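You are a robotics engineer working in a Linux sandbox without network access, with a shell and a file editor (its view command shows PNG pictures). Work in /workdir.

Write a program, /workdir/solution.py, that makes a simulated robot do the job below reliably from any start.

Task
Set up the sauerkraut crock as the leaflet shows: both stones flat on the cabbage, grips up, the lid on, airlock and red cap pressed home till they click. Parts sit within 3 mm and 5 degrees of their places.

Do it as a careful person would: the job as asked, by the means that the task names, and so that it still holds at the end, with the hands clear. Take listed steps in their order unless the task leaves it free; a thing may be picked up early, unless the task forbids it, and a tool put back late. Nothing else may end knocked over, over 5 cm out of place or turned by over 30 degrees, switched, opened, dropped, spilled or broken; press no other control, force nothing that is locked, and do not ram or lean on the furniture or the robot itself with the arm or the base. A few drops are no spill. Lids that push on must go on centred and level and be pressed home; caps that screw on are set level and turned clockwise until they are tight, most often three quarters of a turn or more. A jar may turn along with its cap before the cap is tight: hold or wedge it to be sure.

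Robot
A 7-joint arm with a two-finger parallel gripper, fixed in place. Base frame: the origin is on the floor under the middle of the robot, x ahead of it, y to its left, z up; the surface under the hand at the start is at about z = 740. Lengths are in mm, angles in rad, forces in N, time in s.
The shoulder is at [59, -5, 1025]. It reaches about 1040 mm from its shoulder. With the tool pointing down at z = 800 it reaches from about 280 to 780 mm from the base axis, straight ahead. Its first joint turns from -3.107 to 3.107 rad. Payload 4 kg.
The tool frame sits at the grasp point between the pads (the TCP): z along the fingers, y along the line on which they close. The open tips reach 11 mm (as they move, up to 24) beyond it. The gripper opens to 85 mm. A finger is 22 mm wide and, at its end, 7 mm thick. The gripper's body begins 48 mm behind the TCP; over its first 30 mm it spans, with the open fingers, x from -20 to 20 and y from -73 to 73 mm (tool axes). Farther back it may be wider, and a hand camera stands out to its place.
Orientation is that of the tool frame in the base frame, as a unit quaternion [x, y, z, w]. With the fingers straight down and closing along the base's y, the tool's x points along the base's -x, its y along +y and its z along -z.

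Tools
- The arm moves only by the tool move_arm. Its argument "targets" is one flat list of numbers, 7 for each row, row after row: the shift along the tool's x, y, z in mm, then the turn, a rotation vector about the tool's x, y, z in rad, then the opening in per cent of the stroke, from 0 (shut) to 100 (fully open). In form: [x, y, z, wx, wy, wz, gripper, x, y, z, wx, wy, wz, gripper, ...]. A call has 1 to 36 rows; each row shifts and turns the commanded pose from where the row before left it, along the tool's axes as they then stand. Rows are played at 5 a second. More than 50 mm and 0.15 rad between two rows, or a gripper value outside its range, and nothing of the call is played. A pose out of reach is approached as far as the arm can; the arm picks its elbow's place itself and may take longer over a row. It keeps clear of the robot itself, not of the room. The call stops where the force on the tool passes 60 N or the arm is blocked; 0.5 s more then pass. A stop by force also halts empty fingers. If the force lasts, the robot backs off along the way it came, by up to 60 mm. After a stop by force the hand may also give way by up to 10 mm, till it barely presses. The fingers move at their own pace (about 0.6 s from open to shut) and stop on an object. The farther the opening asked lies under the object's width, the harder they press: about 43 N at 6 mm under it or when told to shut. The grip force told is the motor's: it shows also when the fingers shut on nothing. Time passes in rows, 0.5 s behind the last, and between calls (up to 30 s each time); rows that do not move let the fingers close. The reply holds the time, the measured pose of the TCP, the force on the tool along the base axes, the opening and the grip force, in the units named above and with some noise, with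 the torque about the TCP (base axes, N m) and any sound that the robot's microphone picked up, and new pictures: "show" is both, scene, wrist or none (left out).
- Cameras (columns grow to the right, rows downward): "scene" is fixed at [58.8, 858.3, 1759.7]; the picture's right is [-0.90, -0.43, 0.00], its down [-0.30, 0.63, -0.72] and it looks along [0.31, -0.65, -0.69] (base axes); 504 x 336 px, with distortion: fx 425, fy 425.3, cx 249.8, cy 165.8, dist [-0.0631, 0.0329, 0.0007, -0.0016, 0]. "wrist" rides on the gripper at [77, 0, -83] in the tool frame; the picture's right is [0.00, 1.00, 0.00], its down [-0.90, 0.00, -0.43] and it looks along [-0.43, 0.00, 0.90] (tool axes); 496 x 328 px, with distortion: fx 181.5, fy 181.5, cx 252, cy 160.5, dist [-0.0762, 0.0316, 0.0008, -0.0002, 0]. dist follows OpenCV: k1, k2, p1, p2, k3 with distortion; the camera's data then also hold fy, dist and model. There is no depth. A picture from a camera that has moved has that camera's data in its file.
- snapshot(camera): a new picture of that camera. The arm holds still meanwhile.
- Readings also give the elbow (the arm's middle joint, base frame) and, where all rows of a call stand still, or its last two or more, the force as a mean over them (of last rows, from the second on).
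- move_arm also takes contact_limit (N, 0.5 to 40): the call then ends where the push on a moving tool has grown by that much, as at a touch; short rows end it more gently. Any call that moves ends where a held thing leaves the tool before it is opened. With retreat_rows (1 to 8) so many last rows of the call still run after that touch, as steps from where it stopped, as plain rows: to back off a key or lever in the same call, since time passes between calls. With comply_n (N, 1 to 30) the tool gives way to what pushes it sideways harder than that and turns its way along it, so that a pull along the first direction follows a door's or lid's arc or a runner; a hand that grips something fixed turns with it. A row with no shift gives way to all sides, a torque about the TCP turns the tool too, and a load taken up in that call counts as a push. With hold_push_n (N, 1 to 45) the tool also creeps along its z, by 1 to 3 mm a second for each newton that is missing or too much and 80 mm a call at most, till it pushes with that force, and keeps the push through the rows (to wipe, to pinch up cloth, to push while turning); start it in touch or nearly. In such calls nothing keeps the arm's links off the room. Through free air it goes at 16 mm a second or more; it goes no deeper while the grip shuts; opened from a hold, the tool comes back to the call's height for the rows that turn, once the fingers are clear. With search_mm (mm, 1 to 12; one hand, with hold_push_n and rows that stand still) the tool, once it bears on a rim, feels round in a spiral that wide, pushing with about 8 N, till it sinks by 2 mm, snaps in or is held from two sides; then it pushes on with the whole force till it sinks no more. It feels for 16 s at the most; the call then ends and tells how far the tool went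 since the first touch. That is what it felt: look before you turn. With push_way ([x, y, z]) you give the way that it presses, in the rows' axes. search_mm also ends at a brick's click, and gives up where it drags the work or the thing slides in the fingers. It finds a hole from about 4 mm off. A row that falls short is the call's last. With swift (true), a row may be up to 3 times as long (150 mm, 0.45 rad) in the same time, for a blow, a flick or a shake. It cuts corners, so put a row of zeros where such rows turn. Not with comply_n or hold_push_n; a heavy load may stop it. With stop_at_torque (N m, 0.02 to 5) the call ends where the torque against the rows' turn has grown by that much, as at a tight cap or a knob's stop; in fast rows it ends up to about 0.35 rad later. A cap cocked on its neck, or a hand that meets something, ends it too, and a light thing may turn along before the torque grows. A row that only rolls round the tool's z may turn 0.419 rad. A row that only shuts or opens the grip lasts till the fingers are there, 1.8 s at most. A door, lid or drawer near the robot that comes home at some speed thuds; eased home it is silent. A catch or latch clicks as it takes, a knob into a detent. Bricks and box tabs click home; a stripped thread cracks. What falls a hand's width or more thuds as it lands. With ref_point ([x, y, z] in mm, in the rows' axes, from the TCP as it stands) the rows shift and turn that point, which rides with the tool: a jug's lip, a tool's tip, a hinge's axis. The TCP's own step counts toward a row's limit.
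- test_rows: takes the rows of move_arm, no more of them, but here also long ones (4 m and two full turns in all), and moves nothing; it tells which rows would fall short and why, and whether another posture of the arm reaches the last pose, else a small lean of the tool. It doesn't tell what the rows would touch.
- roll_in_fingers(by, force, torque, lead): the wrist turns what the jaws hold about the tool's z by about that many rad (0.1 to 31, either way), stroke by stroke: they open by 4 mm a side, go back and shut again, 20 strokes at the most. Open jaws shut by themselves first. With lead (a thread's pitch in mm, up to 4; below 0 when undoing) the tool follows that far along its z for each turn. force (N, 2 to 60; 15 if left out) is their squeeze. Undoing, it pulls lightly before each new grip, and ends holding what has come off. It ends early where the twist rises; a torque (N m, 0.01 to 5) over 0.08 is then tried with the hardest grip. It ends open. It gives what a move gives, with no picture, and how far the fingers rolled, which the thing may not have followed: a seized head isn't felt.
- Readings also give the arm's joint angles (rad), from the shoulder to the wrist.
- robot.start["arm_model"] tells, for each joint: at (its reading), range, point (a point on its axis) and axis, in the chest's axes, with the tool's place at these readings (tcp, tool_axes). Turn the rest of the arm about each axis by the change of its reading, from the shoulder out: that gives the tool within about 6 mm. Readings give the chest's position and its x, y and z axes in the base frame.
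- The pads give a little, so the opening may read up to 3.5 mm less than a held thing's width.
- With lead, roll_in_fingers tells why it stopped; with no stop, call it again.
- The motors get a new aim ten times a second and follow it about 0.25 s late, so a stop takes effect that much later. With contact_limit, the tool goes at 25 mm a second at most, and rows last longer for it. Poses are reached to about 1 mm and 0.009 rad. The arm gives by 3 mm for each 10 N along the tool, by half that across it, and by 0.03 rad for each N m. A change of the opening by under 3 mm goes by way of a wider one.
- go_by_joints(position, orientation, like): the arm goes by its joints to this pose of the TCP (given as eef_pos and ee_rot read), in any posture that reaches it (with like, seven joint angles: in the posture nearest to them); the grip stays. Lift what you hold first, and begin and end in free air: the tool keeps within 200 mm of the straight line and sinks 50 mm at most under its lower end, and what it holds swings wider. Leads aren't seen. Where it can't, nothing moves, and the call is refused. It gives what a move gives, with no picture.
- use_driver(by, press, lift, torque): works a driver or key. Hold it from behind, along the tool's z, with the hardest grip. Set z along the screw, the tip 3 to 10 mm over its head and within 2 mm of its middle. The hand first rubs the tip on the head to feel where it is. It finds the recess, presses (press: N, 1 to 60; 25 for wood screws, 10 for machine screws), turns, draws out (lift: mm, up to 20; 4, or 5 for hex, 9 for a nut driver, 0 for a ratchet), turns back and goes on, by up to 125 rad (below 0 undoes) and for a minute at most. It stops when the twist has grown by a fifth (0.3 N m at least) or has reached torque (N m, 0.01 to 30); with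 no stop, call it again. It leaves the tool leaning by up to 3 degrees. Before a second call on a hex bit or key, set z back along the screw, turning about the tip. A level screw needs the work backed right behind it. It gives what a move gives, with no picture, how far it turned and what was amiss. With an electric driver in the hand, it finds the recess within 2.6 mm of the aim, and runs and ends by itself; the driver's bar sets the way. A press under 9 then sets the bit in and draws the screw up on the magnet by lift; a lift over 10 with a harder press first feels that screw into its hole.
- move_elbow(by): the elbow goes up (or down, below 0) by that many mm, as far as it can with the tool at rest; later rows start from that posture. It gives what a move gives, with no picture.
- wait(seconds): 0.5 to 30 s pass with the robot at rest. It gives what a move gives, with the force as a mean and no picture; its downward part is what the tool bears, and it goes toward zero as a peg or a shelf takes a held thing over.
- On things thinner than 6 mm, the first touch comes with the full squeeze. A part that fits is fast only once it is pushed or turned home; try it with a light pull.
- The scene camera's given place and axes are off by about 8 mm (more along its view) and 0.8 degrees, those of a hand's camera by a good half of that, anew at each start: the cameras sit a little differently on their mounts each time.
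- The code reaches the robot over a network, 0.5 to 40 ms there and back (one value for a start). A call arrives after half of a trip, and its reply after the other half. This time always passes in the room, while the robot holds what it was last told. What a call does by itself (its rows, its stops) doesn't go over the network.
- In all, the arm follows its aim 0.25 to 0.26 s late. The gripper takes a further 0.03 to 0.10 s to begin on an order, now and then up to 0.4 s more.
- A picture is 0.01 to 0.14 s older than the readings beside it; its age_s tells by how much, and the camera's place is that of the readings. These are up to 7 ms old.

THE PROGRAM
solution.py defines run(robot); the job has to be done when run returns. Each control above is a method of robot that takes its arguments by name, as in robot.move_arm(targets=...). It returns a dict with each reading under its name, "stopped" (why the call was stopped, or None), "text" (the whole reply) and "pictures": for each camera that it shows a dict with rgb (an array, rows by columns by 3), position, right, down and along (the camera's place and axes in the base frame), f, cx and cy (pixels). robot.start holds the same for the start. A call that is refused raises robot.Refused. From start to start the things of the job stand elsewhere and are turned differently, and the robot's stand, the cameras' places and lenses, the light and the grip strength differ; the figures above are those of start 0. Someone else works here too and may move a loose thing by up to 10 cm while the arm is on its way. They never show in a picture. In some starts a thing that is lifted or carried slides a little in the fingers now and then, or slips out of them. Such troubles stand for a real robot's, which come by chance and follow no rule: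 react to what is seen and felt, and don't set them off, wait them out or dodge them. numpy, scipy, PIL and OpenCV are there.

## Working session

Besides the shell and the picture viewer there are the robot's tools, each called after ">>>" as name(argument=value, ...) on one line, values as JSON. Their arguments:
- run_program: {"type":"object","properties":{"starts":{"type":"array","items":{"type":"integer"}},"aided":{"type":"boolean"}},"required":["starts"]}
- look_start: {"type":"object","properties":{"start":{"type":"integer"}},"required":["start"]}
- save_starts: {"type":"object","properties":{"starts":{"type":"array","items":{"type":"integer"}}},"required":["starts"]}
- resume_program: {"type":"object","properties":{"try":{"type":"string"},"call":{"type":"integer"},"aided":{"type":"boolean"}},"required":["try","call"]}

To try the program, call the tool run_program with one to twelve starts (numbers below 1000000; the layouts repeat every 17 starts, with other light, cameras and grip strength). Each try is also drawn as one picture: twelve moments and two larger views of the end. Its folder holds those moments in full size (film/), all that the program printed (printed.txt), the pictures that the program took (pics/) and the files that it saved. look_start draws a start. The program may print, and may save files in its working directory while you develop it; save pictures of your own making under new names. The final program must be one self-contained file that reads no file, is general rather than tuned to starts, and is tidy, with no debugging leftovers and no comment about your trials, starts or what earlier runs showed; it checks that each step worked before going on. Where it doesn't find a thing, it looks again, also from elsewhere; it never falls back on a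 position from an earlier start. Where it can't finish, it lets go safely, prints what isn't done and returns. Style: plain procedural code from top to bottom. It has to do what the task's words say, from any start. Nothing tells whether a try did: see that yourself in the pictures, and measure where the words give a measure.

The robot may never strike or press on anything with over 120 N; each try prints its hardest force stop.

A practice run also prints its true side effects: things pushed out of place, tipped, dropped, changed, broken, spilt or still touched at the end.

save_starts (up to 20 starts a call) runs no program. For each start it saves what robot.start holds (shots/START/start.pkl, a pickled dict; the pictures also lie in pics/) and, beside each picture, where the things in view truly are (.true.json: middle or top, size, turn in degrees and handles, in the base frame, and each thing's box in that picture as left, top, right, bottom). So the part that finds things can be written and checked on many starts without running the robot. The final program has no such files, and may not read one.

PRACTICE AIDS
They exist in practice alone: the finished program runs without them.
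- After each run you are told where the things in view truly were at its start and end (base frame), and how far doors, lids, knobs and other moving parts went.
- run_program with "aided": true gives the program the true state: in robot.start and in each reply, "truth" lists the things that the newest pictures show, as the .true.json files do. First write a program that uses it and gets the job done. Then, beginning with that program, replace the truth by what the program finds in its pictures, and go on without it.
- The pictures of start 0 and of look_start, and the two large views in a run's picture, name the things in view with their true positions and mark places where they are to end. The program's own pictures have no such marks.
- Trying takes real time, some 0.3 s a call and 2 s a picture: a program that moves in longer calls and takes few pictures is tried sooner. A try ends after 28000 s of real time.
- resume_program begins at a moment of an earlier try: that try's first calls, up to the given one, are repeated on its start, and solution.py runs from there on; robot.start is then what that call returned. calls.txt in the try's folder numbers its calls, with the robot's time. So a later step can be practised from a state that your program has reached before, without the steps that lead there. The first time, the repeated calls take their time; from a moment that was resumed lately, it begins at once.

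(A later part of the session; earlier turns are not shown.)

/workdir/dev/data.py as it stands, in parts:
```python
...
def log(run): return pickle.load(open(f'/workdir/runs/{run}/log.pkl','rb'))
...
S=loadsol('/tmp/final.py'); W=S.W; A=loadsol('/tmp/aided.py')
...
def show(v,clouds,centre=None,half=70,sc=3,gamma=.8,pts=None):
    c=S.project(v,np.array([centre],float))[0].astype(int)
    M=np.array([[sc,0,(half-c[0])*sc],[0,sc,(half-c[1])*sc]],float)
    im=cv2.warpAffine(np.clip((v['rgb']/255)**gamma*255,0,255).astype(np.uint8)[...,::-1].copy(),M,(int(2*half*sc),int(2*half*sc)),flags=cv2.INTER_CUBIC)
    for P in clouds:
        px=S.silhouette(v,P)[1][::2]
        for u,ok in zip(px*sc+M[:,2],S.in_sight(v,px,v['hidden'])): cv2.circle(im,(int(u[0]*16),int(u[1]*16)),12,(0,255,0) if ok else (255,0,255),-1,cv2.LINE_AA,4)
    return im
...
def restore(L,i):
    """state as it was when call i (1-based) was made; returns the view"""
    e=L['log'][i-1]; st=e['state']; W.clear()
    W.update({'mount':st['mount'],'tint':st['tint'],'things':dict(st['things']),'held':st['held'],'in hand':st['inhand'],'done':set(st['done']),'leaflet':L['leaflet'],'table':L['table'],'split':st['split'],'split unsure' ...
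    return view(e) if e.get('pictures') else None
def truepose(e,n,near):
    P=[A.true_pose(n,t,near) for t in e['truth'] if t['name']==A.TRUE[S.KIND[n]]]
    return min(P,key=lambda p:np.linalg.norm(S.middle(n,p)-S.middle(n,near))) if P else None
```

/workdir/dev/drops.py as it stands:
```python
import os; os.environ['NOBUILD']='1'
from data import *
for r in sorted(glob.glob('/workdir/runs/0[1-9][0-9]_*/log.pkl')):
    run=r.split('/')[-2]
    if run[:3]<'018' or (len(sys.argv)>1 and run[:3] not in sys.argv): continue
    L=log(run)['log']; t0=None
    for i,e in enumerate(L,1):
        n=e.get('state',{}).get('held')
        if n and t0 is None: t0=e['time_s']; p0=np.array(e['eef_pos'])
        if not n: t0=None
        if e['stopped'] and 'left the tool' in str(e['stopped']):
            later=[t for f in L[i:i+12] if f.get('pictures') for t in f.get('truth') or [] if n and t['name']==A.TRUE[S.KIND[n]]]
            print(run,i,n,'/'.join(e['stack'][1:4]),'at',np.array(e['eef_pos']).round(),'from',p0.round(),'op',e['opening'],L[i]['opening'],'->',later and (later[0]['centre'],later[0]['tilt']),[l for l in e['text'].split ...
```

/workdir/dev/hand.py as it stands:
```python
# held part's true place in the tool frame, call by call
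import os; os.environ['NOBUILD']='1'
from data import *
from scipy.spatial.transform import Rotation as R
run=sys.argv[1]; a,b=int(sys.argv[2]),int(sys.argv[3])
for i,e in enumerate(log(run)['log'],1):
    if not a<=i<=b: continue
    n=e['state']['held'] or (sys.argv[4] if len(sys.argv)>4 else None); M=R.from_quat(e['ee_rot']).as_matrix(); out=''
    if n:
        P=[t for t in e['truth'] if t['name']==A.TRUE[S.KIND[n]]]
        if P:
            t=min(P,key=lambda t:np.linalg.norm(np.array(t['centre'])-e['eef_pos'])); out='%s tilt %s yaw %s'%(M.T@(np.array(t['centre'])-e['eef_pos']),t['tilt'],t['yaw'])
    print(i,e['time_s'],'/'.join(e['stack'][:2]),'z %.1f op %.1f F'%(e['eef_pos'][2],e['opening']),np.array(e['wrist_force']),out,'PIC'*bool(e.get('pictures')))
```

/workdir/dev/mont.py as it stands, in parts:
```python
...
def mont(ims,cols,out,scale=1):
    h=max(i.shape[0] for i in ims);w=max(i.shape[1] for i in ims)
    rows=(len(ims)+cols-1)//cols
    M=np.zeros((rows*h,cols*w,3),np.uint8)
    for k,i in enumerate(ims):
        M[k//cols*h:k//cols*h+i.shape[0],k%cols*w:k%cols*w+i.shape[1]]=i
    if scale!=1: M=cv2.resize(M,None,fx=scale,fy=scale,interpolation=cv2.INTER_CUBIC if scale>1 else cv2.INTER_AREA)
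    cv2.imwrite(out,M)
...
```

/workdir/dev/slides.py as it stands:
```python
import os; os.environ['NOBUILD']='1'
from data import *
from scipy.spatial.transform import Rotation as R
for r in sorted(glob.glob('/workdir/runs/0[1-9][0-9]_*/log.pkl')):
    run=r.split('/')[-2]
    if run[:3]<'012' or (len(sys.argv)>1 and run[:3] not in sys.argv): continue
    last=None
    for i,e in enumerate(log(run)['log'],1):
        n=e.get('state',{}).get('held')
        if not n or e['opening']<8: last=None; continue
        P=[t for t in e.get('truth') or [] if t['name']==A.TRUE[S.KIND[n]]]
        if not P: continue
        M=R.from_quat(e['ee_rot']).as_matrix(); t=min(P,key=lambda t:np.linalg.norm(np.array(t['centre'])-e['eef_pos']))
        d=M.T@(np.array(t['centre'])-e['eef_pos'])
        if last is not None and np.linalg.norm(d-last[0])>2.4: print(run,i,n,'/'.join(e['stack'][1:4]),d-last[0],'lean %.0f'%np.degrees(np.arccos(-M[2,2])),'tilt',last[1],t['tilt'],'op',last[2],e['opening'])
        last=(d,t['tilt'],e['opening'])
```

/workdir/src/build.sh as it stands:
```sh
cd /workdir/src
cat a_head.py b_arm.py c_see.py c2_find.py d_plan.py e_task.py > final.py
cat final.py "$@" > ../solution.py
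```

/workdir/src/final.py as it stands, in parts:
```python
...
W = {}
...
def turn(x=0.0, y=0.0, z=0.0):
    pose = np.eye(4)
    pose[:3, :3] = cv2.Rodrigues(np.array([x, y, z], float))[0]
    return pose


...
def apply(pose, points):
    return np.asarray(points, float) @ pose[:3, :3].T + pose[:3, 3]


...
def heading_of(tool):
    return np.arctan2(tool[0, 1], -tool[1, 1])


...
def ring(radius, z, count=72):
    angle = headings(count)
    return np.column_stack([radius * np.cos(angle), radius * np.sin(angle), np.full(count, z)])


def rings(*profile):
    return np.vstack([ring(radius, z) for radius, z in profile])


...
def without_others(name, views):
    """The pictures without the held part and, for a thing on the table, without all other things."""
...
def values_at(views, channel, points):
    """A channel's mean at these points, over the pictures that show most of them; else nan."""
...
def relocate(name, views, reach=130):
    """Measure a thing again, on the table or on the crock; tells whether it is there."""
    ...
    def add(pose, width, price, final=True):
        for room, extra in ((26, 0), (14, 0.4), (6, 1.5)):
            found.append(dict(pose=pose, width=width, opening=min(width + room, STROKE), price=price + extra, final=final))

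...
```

```bash
cd /workdir
for r in runs/018_* runs/019_*; do echo $r $(grep -o '[a-z]\{3\} stop [-0-9.]*' $r/printed.txt | head -9 | tr '\n' ';'); done; python dev/hand.py 019_start35 60 140 | cut -c1-150 | grep -v -e approach -e pick -e travel -e look
```

```text
runs/018_start26 fir stop ;sec stop ;sec stop ;sec stop ;sec stop ;sec stop ;sec stop ;sec stop ;sec stop ;
runs/018_start27 fir stop ;fir stop ;fir stop ;fir stop ;fir stop ;fir stop ;fir stop ;fir stop ;
runs/019_start28 fir stop 0.2;fir stop 0.6;fir stop -0.3;fir stop 0.3;fir stop 0.4;
runs/019_start29 fir stop -0.3;sec stop 0.4;lid stop -0.2;air stop 0.5;
runs/019_start30 fir stop 0.2;sec stop 0.8;lid stop 0.6;air stop 0.9;
runs/019_start31 fir stop 0.2;sec stop -0.0;lid stop 0.3;air stop 1.5;cap stop 1.1;
runs/019_start32 fir stop 0.4;fir stop 0.4;fir stop -0.4;sec stop 3.2;lid stop 0.6;air stop 1.1;cap stop 1.3;
runs/019_start33 fir stop 0.6;sec stop 0.0;lid stop 0.4;air stop 0.4;cap stop 9.7;cap stop 9.9;cap stop 9.5;cap stop 9.4;cap stop 9.2;
runs/019_start34 fir stop -0.0;sec stop 2.9;sec stop -0.5;lid stop 0.2;air stop 0.8;cap stop 6.7;cap stop 1.0;
runs/019_start35 fir stop 0.2;fir stop -0.5;fir stop 0.2;fir stop -0.3;fir stop -0.1;fir stop 0.3;
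61 120.4 play/feel z 861.7 op 40.4 F [-0.4 -0.5 -0.2]  
65 124.6 play/rise z 932.6 op 14.0 F [ 0.   0.2 -2.7] [ 0.5 -3.9 25.6] tilt 0 yaw -30.0 
68 128.6 play/insert z 922.4 op 14.0 F [ 0.5  0.5 -1.6] [ 0.4 -3.9 25.4] tilt 0 yaw -30.0 
69 129.8 play/insert z 922.6 op 14.0 F [-0.4 -0.3 -2.2] [ 0.4 -3.8 25.6] tilt 0 yaw -30.0 
70 135.1 play/feel z 862.0 op 14.0 F [ 0.3 -0.2 -2.1] [ 0.3 -4.  26. ] tilt 0 yaw -30.0 
71 136.8 fingers/let_go z 861.9 op 24.9 F [-0.3 -0.1  0.8]  
72 138.3 play/rise z 932.6 op 24.9 F [ 0.   0.2 -0.5]  
73 139.6 play/rise z 932.9 op 24.9 F [ 0.7 -0.1  0.1]  
80 149.4 play/feel z 860.7 op 40.4 F [ 0.4 -1.1  0.2]  
84 154.3 play/rise z 930.8 op 13.9 F [ 0.3  0.3 -2.6] [-0.8 -3.6 24.8] tilt 0 yaw -30.0 
85 155.5 play/rise z 931.1 op 13.9 F [ 0.1 -0.3 -2.8] [-0.3 -4.  25.1] tilt 0 yaw -30.0 
88 159.0 play/insert z 922.9 op 13.9 F [-0.3  0.1 -2.6] [-0.1 -4.2 24.9] tilt 0 yaw -30.0 
89 164.3 play/feel z 861.1 op 13.9 F [ 0.4 -0.6 -2.2] [-0.4 -4.2 25.1] tilt 0 yaw -30.0 
90 165.2 fingers/let_go z 861.3 op 25.1 F [-0.2  0.5  0.3]  
91 166.7 play/rise z 930.8 op 25.1 F [-0.1  0.4 -1. ]  
97 174.9 play/feel z 862.2 op 40.2 F [-0.4  0.5 -0.1]  
101 179.3 play/rise z 933.1 op 13.9 F [ 0.4 -0.3 -1.8] [ 0.  -3.8 26.1] tilt 0 yaw -30.0 
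105 183.8 play/insert z 923.6 op 13.9 F [-0.4 -0.7 -2.4] [ 0.1 -4.4 26.6] tilt 0 yaw -30.0 
106 189.1 play/feel z 862.3 op 13.9 F [ 0.  -0.3 -1.2] [ 0.3 -4.4 26.3] tilt 0 yaw -30.0 
107 190.1 fingers/let_go z 862.6 op 25.1 F [0.6 0.1 0.1]  
108 191.6 play/rise z 933.1 op 25.1 F [-0.6 -0.2 -0.8]  
114 199.4 play/feel z 861.4 op 40.2 F [-0.1  0.1 -0.3]  
118 203.6 play/rise z 932.1 op 14.0 F [-1.  -0.4 -1.9] [ 0.3 -3.6 26.1] tilt 0 yaw -30.0 
121 207.1 play/insert z 922.8 op 14.0 F [ 0.2  0.4 -2.1] [ 0.1 -4.3 25.8] tilt 0 yaw -30.0 
122 212.3 play/feel z 862.0 op 14.0 F [ 0.1  0.1 -1.2] [ 0.2 -3.8 26. ] tilt 0 yaw -30.0 
123 213.2 fingers/let_go z 862.3 op 25.3 F [-0.3 -0.4  1.2]  
124 214.8 play/rise z 931.1 op 25.3 F [ 0.3 -0.5 -0.2]  
```

```bash
cd /workdir; cat > dev/placed.py <<'EOF'
from data import *
for run in sys.argv[1:]:
    L=log(run)
    for i,e in enumerate(L['log'],1):
        if e.get('pictures') and e['stack'][1]=='in_place':
            v=restore(L,i); n=[n for n in S.SEAT if n not in W['done']][0]
            t=truepose(e,n,W['things'][n]); c=truepose(e,'crock',W['things']['crock'])
            bel=W['things'][n]; W['dbg']=(0,0); ok=S.relocate(n,[v]); p=W['things'][n]
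            print(run,i,n,'true off',(t-c)[:3,3],'believed',(bel-e['state']['things']['crock'])[:3,3],'seen',ok,(p-W['things']['crock'])[:3,3],np.round(W['dbg'],2))
EOF
python dev/placed.py 019_start35 019_start28 019_start32 019_start34; head -c 900 runs/019_start35/printed.txt
```

```text
019_start35 38 first stone true off [ 2. -1. 78.] believed [ 1.2 -0.8 78.2] seen True [ 3.9 -0.5 78. ] [0.7 1. ]
019_start35 55 first stone true off [ 0.  0. 78.] believed [ 0.1 -0.4 77.5] seen True [ 2.9  0.8 77.5] [0.7 1. ]
019_start35 74 first stone true off [ 1. -1. 78.] believed [ 0.5 -1.6 78.3] seen True [ 4.1 -0.4 78. ] [0.7 1. ]
019_start35 92 first stone true off [ 1.  1. 78.] believed [ 0.8  1.2 77.7] seen True [ 3.6  1.3 77.7] [0.7 1. ]
019_start35 109 first stone true off [ 1.  1. 78.] believed [ 0.6  0.3 77.9] seen True [ 3.2  1.1 78. ] [0.7 1. ]
019_start35 125 first stone true off [ 1.  0. 78.] believed [ 0.7  0.4 78.3] seen True [ 4.1  0.4 78. ] [0.7 1. ]
019_start28 31 first stone true off [ 0.  0. 78.] believed [-0.5 -0.  78.2] seen True [ 1.1  0.7 78.2] [0.6 1. ]
019_start28 47 first stone true off [-1. -1. 78.] believed [-0.7 -0.5 78.6] seen True [ 0.6  0.2 78. ] [0.6 1. ]
019_start28 74 first stone true off [ 0.  0. 78.] believed [-0.4 -0.4 77.7] seen True [ 1.7  0.8 77.7] [0.7 1. ]
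019_start28 90 first stone true off [ 0.  0. 78.] believed [-0.6 -0.5 78.4] seen True [ 1.   0.7 78. ] [0.6 1. ]
019_start28 106 first stone true off [ 0.  0. 78.] believed [-0.  -1.  78.2] seen True [ 0.9  0.3 78. ] [0.6 1. ]
019_start32 40 first stone true off [-1. -1. 78.] believed [-2.  -1.4 78.5] seen True [ 0.1  0.2 78. ] [0.8 1. ]
019_start32 57 first stone true off [ 1. -1. 78.] believed [ 0.5 -1.7 78.5] seen True [ 1.8  0.8 78. ] [0.7 1. ]
019_start32 73 first stone true off [ 0.  1. 78.] believed [-0.6  1.1 77.5] seen True [ 1.2  2.7 78. ] [0.8 1. ]
019_start32 96 second stone true off [ 0. -0. 78.] believed [ 0.1 -0.2 80.9] seen True [ 1.7 -0.4 78. ] [0.6 1. ]
019_start32 118 lid true off [  1.   0. 121.] believed [  0.6  -0.5 121.4] seen True [  0.7   0.4 121.4] [0.7 1. ]
019_start32 203 airlock true off [  1.   0. 135.] believed [  1.6   0.2 135.1] seen True [ -0.4   1.3 135.1] [0.4 0.8]
019_start32 228 cap true off [  1.    0.  209.5] believed [  1.1   0.3 209.5] seen True [ -0.5  -0.8 209.5] [0.6 0.9]
019_start34 68 first stone true off [ 0.8 -0.  78. ] believed [ 1.  -0.4 78. ] seen True [ 2.2 -0.5 78. ] [0.6 1. ]
019_start34 120 second stone true off [ 0.2  0.  78. ] believed [ 0.2  0.3 77.4] seen True [ 2.6  1.4 77.4] [0.7 1. ]
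019_start34 141 lid true off [  1.  -1. 121.] believed [  0.8  -0.4 121.2] seen True [  1.5   0.4 121.2] [0.7 1. ]
019_start34 197 airlock true off [  1.  -1. 135.] believed [  0.9  -1.3 135.6] seen True [  0.2  -0.3 135.6] [0.5 0.6]
019_start34 226 cap true off [  1.   -1.  209.5] believed [  0.7  -0.7 209.4] seen True [ -1.3  -0.5 209.4] [0.6 1. ]
fir stop 0.2; see 41 first stone False [ 10.1 -45.1   0. ] 0
see 45 first stone False [0. 0. 0.] 0
see 50 crock True [6.1 1.4 0. ] 0
fir stop -0.5; see 55 first stone True [-13.8 -51.2  -0.5] 0
see 62 first stone False [0. 0. 0.] 0
fir stop 0.2; see 74 first stone True [-14.7 -50.2   0.2] 0
see 81 first stone False [0. 0. 0.] 0
see 87 crock True [6.5 2.2 0. ] 0
fir stop -0.3; see 92 first stone True [-16.2 -54.9  -0.3] 0
see 98 first stone False [0. 0. 0.] 0
fir stop -0.1; see 109 first stone True [ 14.1 -43.2  -0.1] 0
see 115 first stone False [0. 0. 0.] 0
fir stop 0.3; see 125 first stone True [  8.2 -45.7   0.3] 0
Not done: first stone
END done [] t 221.1 calls 127 pics 37 cpu 15
```

```bash
cd /workdir; cat > dev/placed.py <<'EOF'
from data import *
for run in sys.argv[1:]:
    L=log(run)
    for i,e in enumerate(L['log'],1):
        if e.get('pictures') and e['stack'][1]=='in_place':
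            v=restore(L,i); n=[n for n in S.SEAT if n not in W['done']][0]
            t=truepose(e,n,W['things'][n]); c=truepose(e,'crock',W['things']['crock'])
            W['dbg']=(0,0); ok=S.relocate(n,[v]); p=W['things'][n]; M=S.turn(z=-S.heading_of(v['tool']))[:3,:3]
            print(run[9:],i,n,'part err',M@(p-t)[:3,3],'crock err',M@(W['things']['crock']-c)[:3,3],'cam',M@((v['tool']@W['mount'])[:3,3]-c[:3,3]),np.round(W['dbg'],2))
EOF
python dev/placed.py 019_start35 019_start28 019_start32 019_start34 019_start31 019_start29| awk 'NR>3' ; python dev/sh.py 2>&1 | tail -1; cat dev/sh.py
```

```text
35 92 first stone part err [ 0.3  0.7 -0.3] crock err [-1.8 -0.8  0. ] cam [ 74.   25.1 268.8] [0.7 1. ]
35 109 first stone part err [0.1 0.3 0. ] crock err [-1.8 -0.9  0. ] cam [ 74.1  26.1 270.6] [0.7 1. ]
35 125 first stone part err [0.7 0.9 0. ] crock err [-1.8 -0.9  0. ] cam [ 74.1  25.7 268.8] [0.7 1. ]
28 31 first stone part err [ 0.1 -0.1  0.2] crock err [-1.   0.5  0. ] cam [ 75.  -22.3 274.8] [0.6 1. ]
28 47 first stone part err [ 0.8 -0.4  0. ] crock err [-1.1  0.3  0. ] cam [ 73.4 -22.  279.2] [0.6 1. ]
28 74 first stone part err [ 0.6 -0.7 -0.3] crock err [-0.9  0.3  0. ] cam [ 74.7 -21.5 273.7] [0.7 1. ]
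28 90 first stone part err [-0.  -0.2  0. ] crock err [-1.2  0.3  0. ] cam [ 73.9 -22.4 271.8] [0.6 1. ]
28 106 first stone part err [-0.5 -0.4  0. ] crock err [-1.1  0.3  0. ] cam [ 74.1 -21.6 274.5] [0.6 1. ]
32 40 first stone part err [0.3 0.5 0. ] crock err [-1.3  0.   0. ] cam [ 73.5  26.2 272.3] [0.8 1. ]
32 57 first stone part err [0.1 1.1 0. ] crock err [-1.5 -0.   0. ] cam [ 75.8  28.1 272.2] [0.7 1. ]
32 73 first stone part err [0.6 1.  0. ] crock err [-1.3  0.1  0. ] cam [ 76.2  29.3 270. ] [0.8 1. ]
32 96 second stone part err [ 0.1 -0.5  0. ] crock err [-1.2  0.7  0. ] cam [ 72.9 -22.1 273.7] [0.6 1. ]
32 118 lid part err [0.9 0.3 0.4] crock err [ 0.9 -0.2  0. ] cam [ 58.5   4.1 325.7] [0.7 1. ]
32 203 airlock part err [-0.3  0.9  0.1] crock err [1.5 1.5 0. ] cam [119.4   2.6 266.9] [0.4 0.8]
32 228 cap part err [-0.1 -0.4  0. ] crock err [ 1.5 -0.4  0. ] cam [ 58.5   1.1 396.2] [0.6 0.9]
34 68 first stone part err [-0.  -0.1  0. ] crock err [-1.6 -0.   0. ] cam [ 78.  -27.7 285.2] [0.6 1. ]
34 120 second stone part err [ 0.2  1.5 -0.6] crock err [-1.7 -0.4  0. ] cam [ 76.2  23.6 280.6] [0.7 1. ]
34 141 lid part err [ 1.6 -0.1  0.2] crock err [ 0.4 -1.   0. ] cam [ 68.1  -3.6 329.7] [0.7 1. ]
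34 197 airlock part err [ 0.2 -0.2  0.6] crock err [-0.3 -1.2  0. ] cam [126.7  -3.9 273.3] [0.5 0.6]
34 226 cap part err [-1.  -0.5 -0.1] crock err [ 1.3 -0.3  0. ] cam [ 56.8  -4.3 405.2] [0.6 1. ]
31 55 first stone part err [0.1 0.6 0. ] crock err [-1.1 -0.8  0. ] cam [ 78.9  29.6 279.1] [0.7 1. ]
31 76 second stone part err [-0.8 -0.3 -0.4] crock err [-1.3  0.   0. ] cam [ 73.2 -21.9 278.2] [0.6 1. ]
31 98 lid part err [ 0.4 -0.3  0.3] crock err [-0.9  0.3  0. ] cam [ 54.5   6.4 334.5] [0.7 1. ]
31 172 airlock part err [-0.4 -0.2  0.3] crock err [ 1.4 -0.4  0. ] cam [125.3   4.3 272.4] [0.3 0.7]
31 194 cap part err [ 0.1 -0.6 -0.2] crock err [ 0.3 -0.7  0. ] cam [ 55.6   3.5 400.4] [0.6 0.9]
29 36 first stone part err [1.  0.1 0. ] crock err [-0.8  0.5  0. ] cam [ 75.  -25.8 265.2] [0.7 1. ]
29 56 second stone part err [ 1.2 -0.6  0. ] crock err [-1.4  0.6  0. ] cam [ 78.  -27.7 267.3] [0.5 1. ]
29 79 lid part err [ 0.3  0.7 -0.2] crock err [1.3 1.4 0. ] cam [ 39.8  -0.3 331.7] [0.8 1. ]
29 101 airlock part err [-0.1  0.4  0.5] crock err [-0.9  0.9  0. ] cam [115.2   0.7 248.7] [0.3 0.6]
ValueError: max() iterable argument is empty
# sh.py run:call:name:channel ... : picture with the fitted outline, and the channel
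from data import *
ims=[]
for a in sys.argv[1:]:
    s,i,n,ch=a.split(':'); n={'1':'first stone','2':'second stone'}.get(n,n)
    L=log(sorted(glob.glob(f'/workdir/runs/*_start{s}'))[-1].split('/')[-1] if '_' not in s else s); v=restore(L,int(i)); W['dbg']=(0,0)
    t=truepose(v['e'],n,W['things'][n]); ok=S.relocate(n,[v]); p=W['things'][n]
    O=(S.SEATED if n in S.stacked()-{'crock'} else S.OUTLINES)[S.KIND[n]]; v2=S.without_others(n,[v])[0]
    c=S.middle(n,t if t is not None else p); half=int(np.clip(np.ptp(S.project(v,S.apply(p,S.SKIN[S.KIND[n]])),axis=0).max()*.7,40,120))
    im=show(v2,[S.apply(p,o[0]) for o in O],c,half=half,sc=160/half); cv2.putText(im,a+' %s'%ok,(3,14),0,.45,(255,0,0),1)
    x=v[ch]; px=S.project(v,[c])[0].astype(int); sub=x[max(px[1]-half,0):px[1]+half,max(px[0]-half,0):px[0]+half]; lo,hi=np.percentile(sub,(2,98))
    ims+=[im,show(dict(v,rgb=np.clip((x-lo)/(hi-lo),0,1)[...,None].repeat(3,2)*255),[],c,half=half,sc=160/half,gamma=1)]
mont(ims,6,'/workdir/viz/a.png')
```

```bash
cd /workdir; cat > dev/pres.py <<'EOF'
from data import *
ims=[]
for run in ['018_start26','019_start29','019_start30','019_start31','019_start32','019_start33','019_start34']:
    L=log(run); seen=set()
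    for i,e in enumerate(L['log'],1):
        if e.get('pictures') and e['stack'][1] in('in_place','line_up') :
            v=restore(L,i); n=[n for n in S.SEAT if n not in W['done']][0]; key=(n,e['stack'][1])
            if key in seen or 'stone' in n: continue
            seen.add(key); out=[]
            c=W['things']['crock']; V=S.without_others('crock',[v])
            out=[S.values_at(V,'is brown',S.apply(c,S.ring(45,137)))]+[S.values_at(V,ch,S.apply(c,S.rings((11,219),(11,200),(11,180)))) for ch in('is clear','light','cool','is brown')]+[S.values_at(V,'is red',S.apply(c,S.ring(11,222)))]
            print(run[9:],i,key,' '.join('%.2f'%x for x in out))
            if key==('cap','line_up'): ims.append(show(v,[],S.apply(c,(0,0,200)),half=70,sc=1.8))
mont(ims,5,'/workdir/viz/a.png')
EOF
python dev/pres.py | sort -k3,4
```

```text
26 172 ('airlock', 'in_place') 0.46 0.75 0.81 0.17 0.01 0.09
29 101 ('airlock', 'in_place') 0.43 0.48 0.65 0.01 0.01 0.00
30 117 ('airlock', 'in_place') 0.63 0.75 0.77 0.10 0.02 0.00
31 172 ('airlock', 'in_place') 0.47 0.61 0.77 0.06 0.00 0.00
32 203 ('airlock', 'in_place') 0.50 0.70 0.84 0.15 0.00 0.00
33 112 ('airlock', 'in_place') 0.63 0.73 0.75 0.08 0.01 0.00
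34 197 ('airlock', 'in_place') 0.64 0.70 0.90 0.16 0.00 0.00
26 165 ('airlock', 'line_up') 0.36 nan nan nan nan nan
29 93 ('airlock', 'line_up') 0.39 nan nan nan nan nan
30 110 ('airlock', 'line_up') 0.65 nan nan nan nan nan
31 165 ('airlock', 'line_up') 0.39 nan nan nan nan nan
32 194 ('airlock', 'line_up') 0.49 nan nan nan nan nan
33 105 ('airlock', 'line_up') 0.61 nan nan nan nan nan
34 190 ('airlock', 'line_up') 0.65 nan nan nan nan nan
26 193 ('cap', 'in_place') 0.56 0.01 0.43 -1.41 0.02 1.00
31 194 ('cap', 'in_place') 0.60 0.00 0.37 -1.36 0.00 1.00
32 228 ('cap', 'in_place') 0.57 0.00 0.48 -1.71 0.00 1.00
34 226 ('cap', 'in_place') 0.58 0.00 0.47 -1.70 0.00 1.00
26 184 ('cap', 'line_up') 0.76 0.77 0.80 0.21 0.00 0.00
31 187 ('cap', 'line_up') 0.74 0.81 0.80 0.16 0.00 0.00
32 219 ('cap', 'line_up') 0.79 0.78 0.80 0.15 0.00 0.00
33 143 ('cap', 'line_up') 0.75 0.97 0.74 0.28 0.00 0.00
34 210 ('cap', 'line_up') 0.74 0.80 0.78 0.16 0.00 0.00
26 152 ('lid', 'in_place') 0.78 0.00 0.28 -0.31 0.61 0.00
29 79 ('lid', 'in_place') 0.87 0.00 0.27 -0.33 0.69 0.00
30 82 ('lid', 'in_place') 0.78 0.00 0.32 -0.43 0.74 0.00
31 98 ('lid', 'in_place') 0.76 0.00 0.35 -0.36 0.64 0.00
32 118 ('lid', 'in_place') 0.74 0.00 0.29 -0.49 0.82 0.00
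33 76 ('lid', 'in_place') 0.78 0.00 0.31 -0.47 0.78 0.00
34 141 ('lid', 'in_place') 0.76 0.00 0.54 -0.19 0.38 0.00
26 145 ('lid', 'line_up') nan nan nan nan nan nan
29 70 ('lid', 'line_up') nan nan nan nan nan nan
30 75 ('lid', 'line_up') nan nan nan nan nan nan
31 89 ('lid', 'line_up') nan nan nan nan nan nan
32 109 ('lid', 'line_up') nan nan nan nan nan nan
33 68 ('lid', 'line_up') nan nan nan nan nan nan
34 134 ('lid', 'line_up') nan nan nan nan nan nan
```

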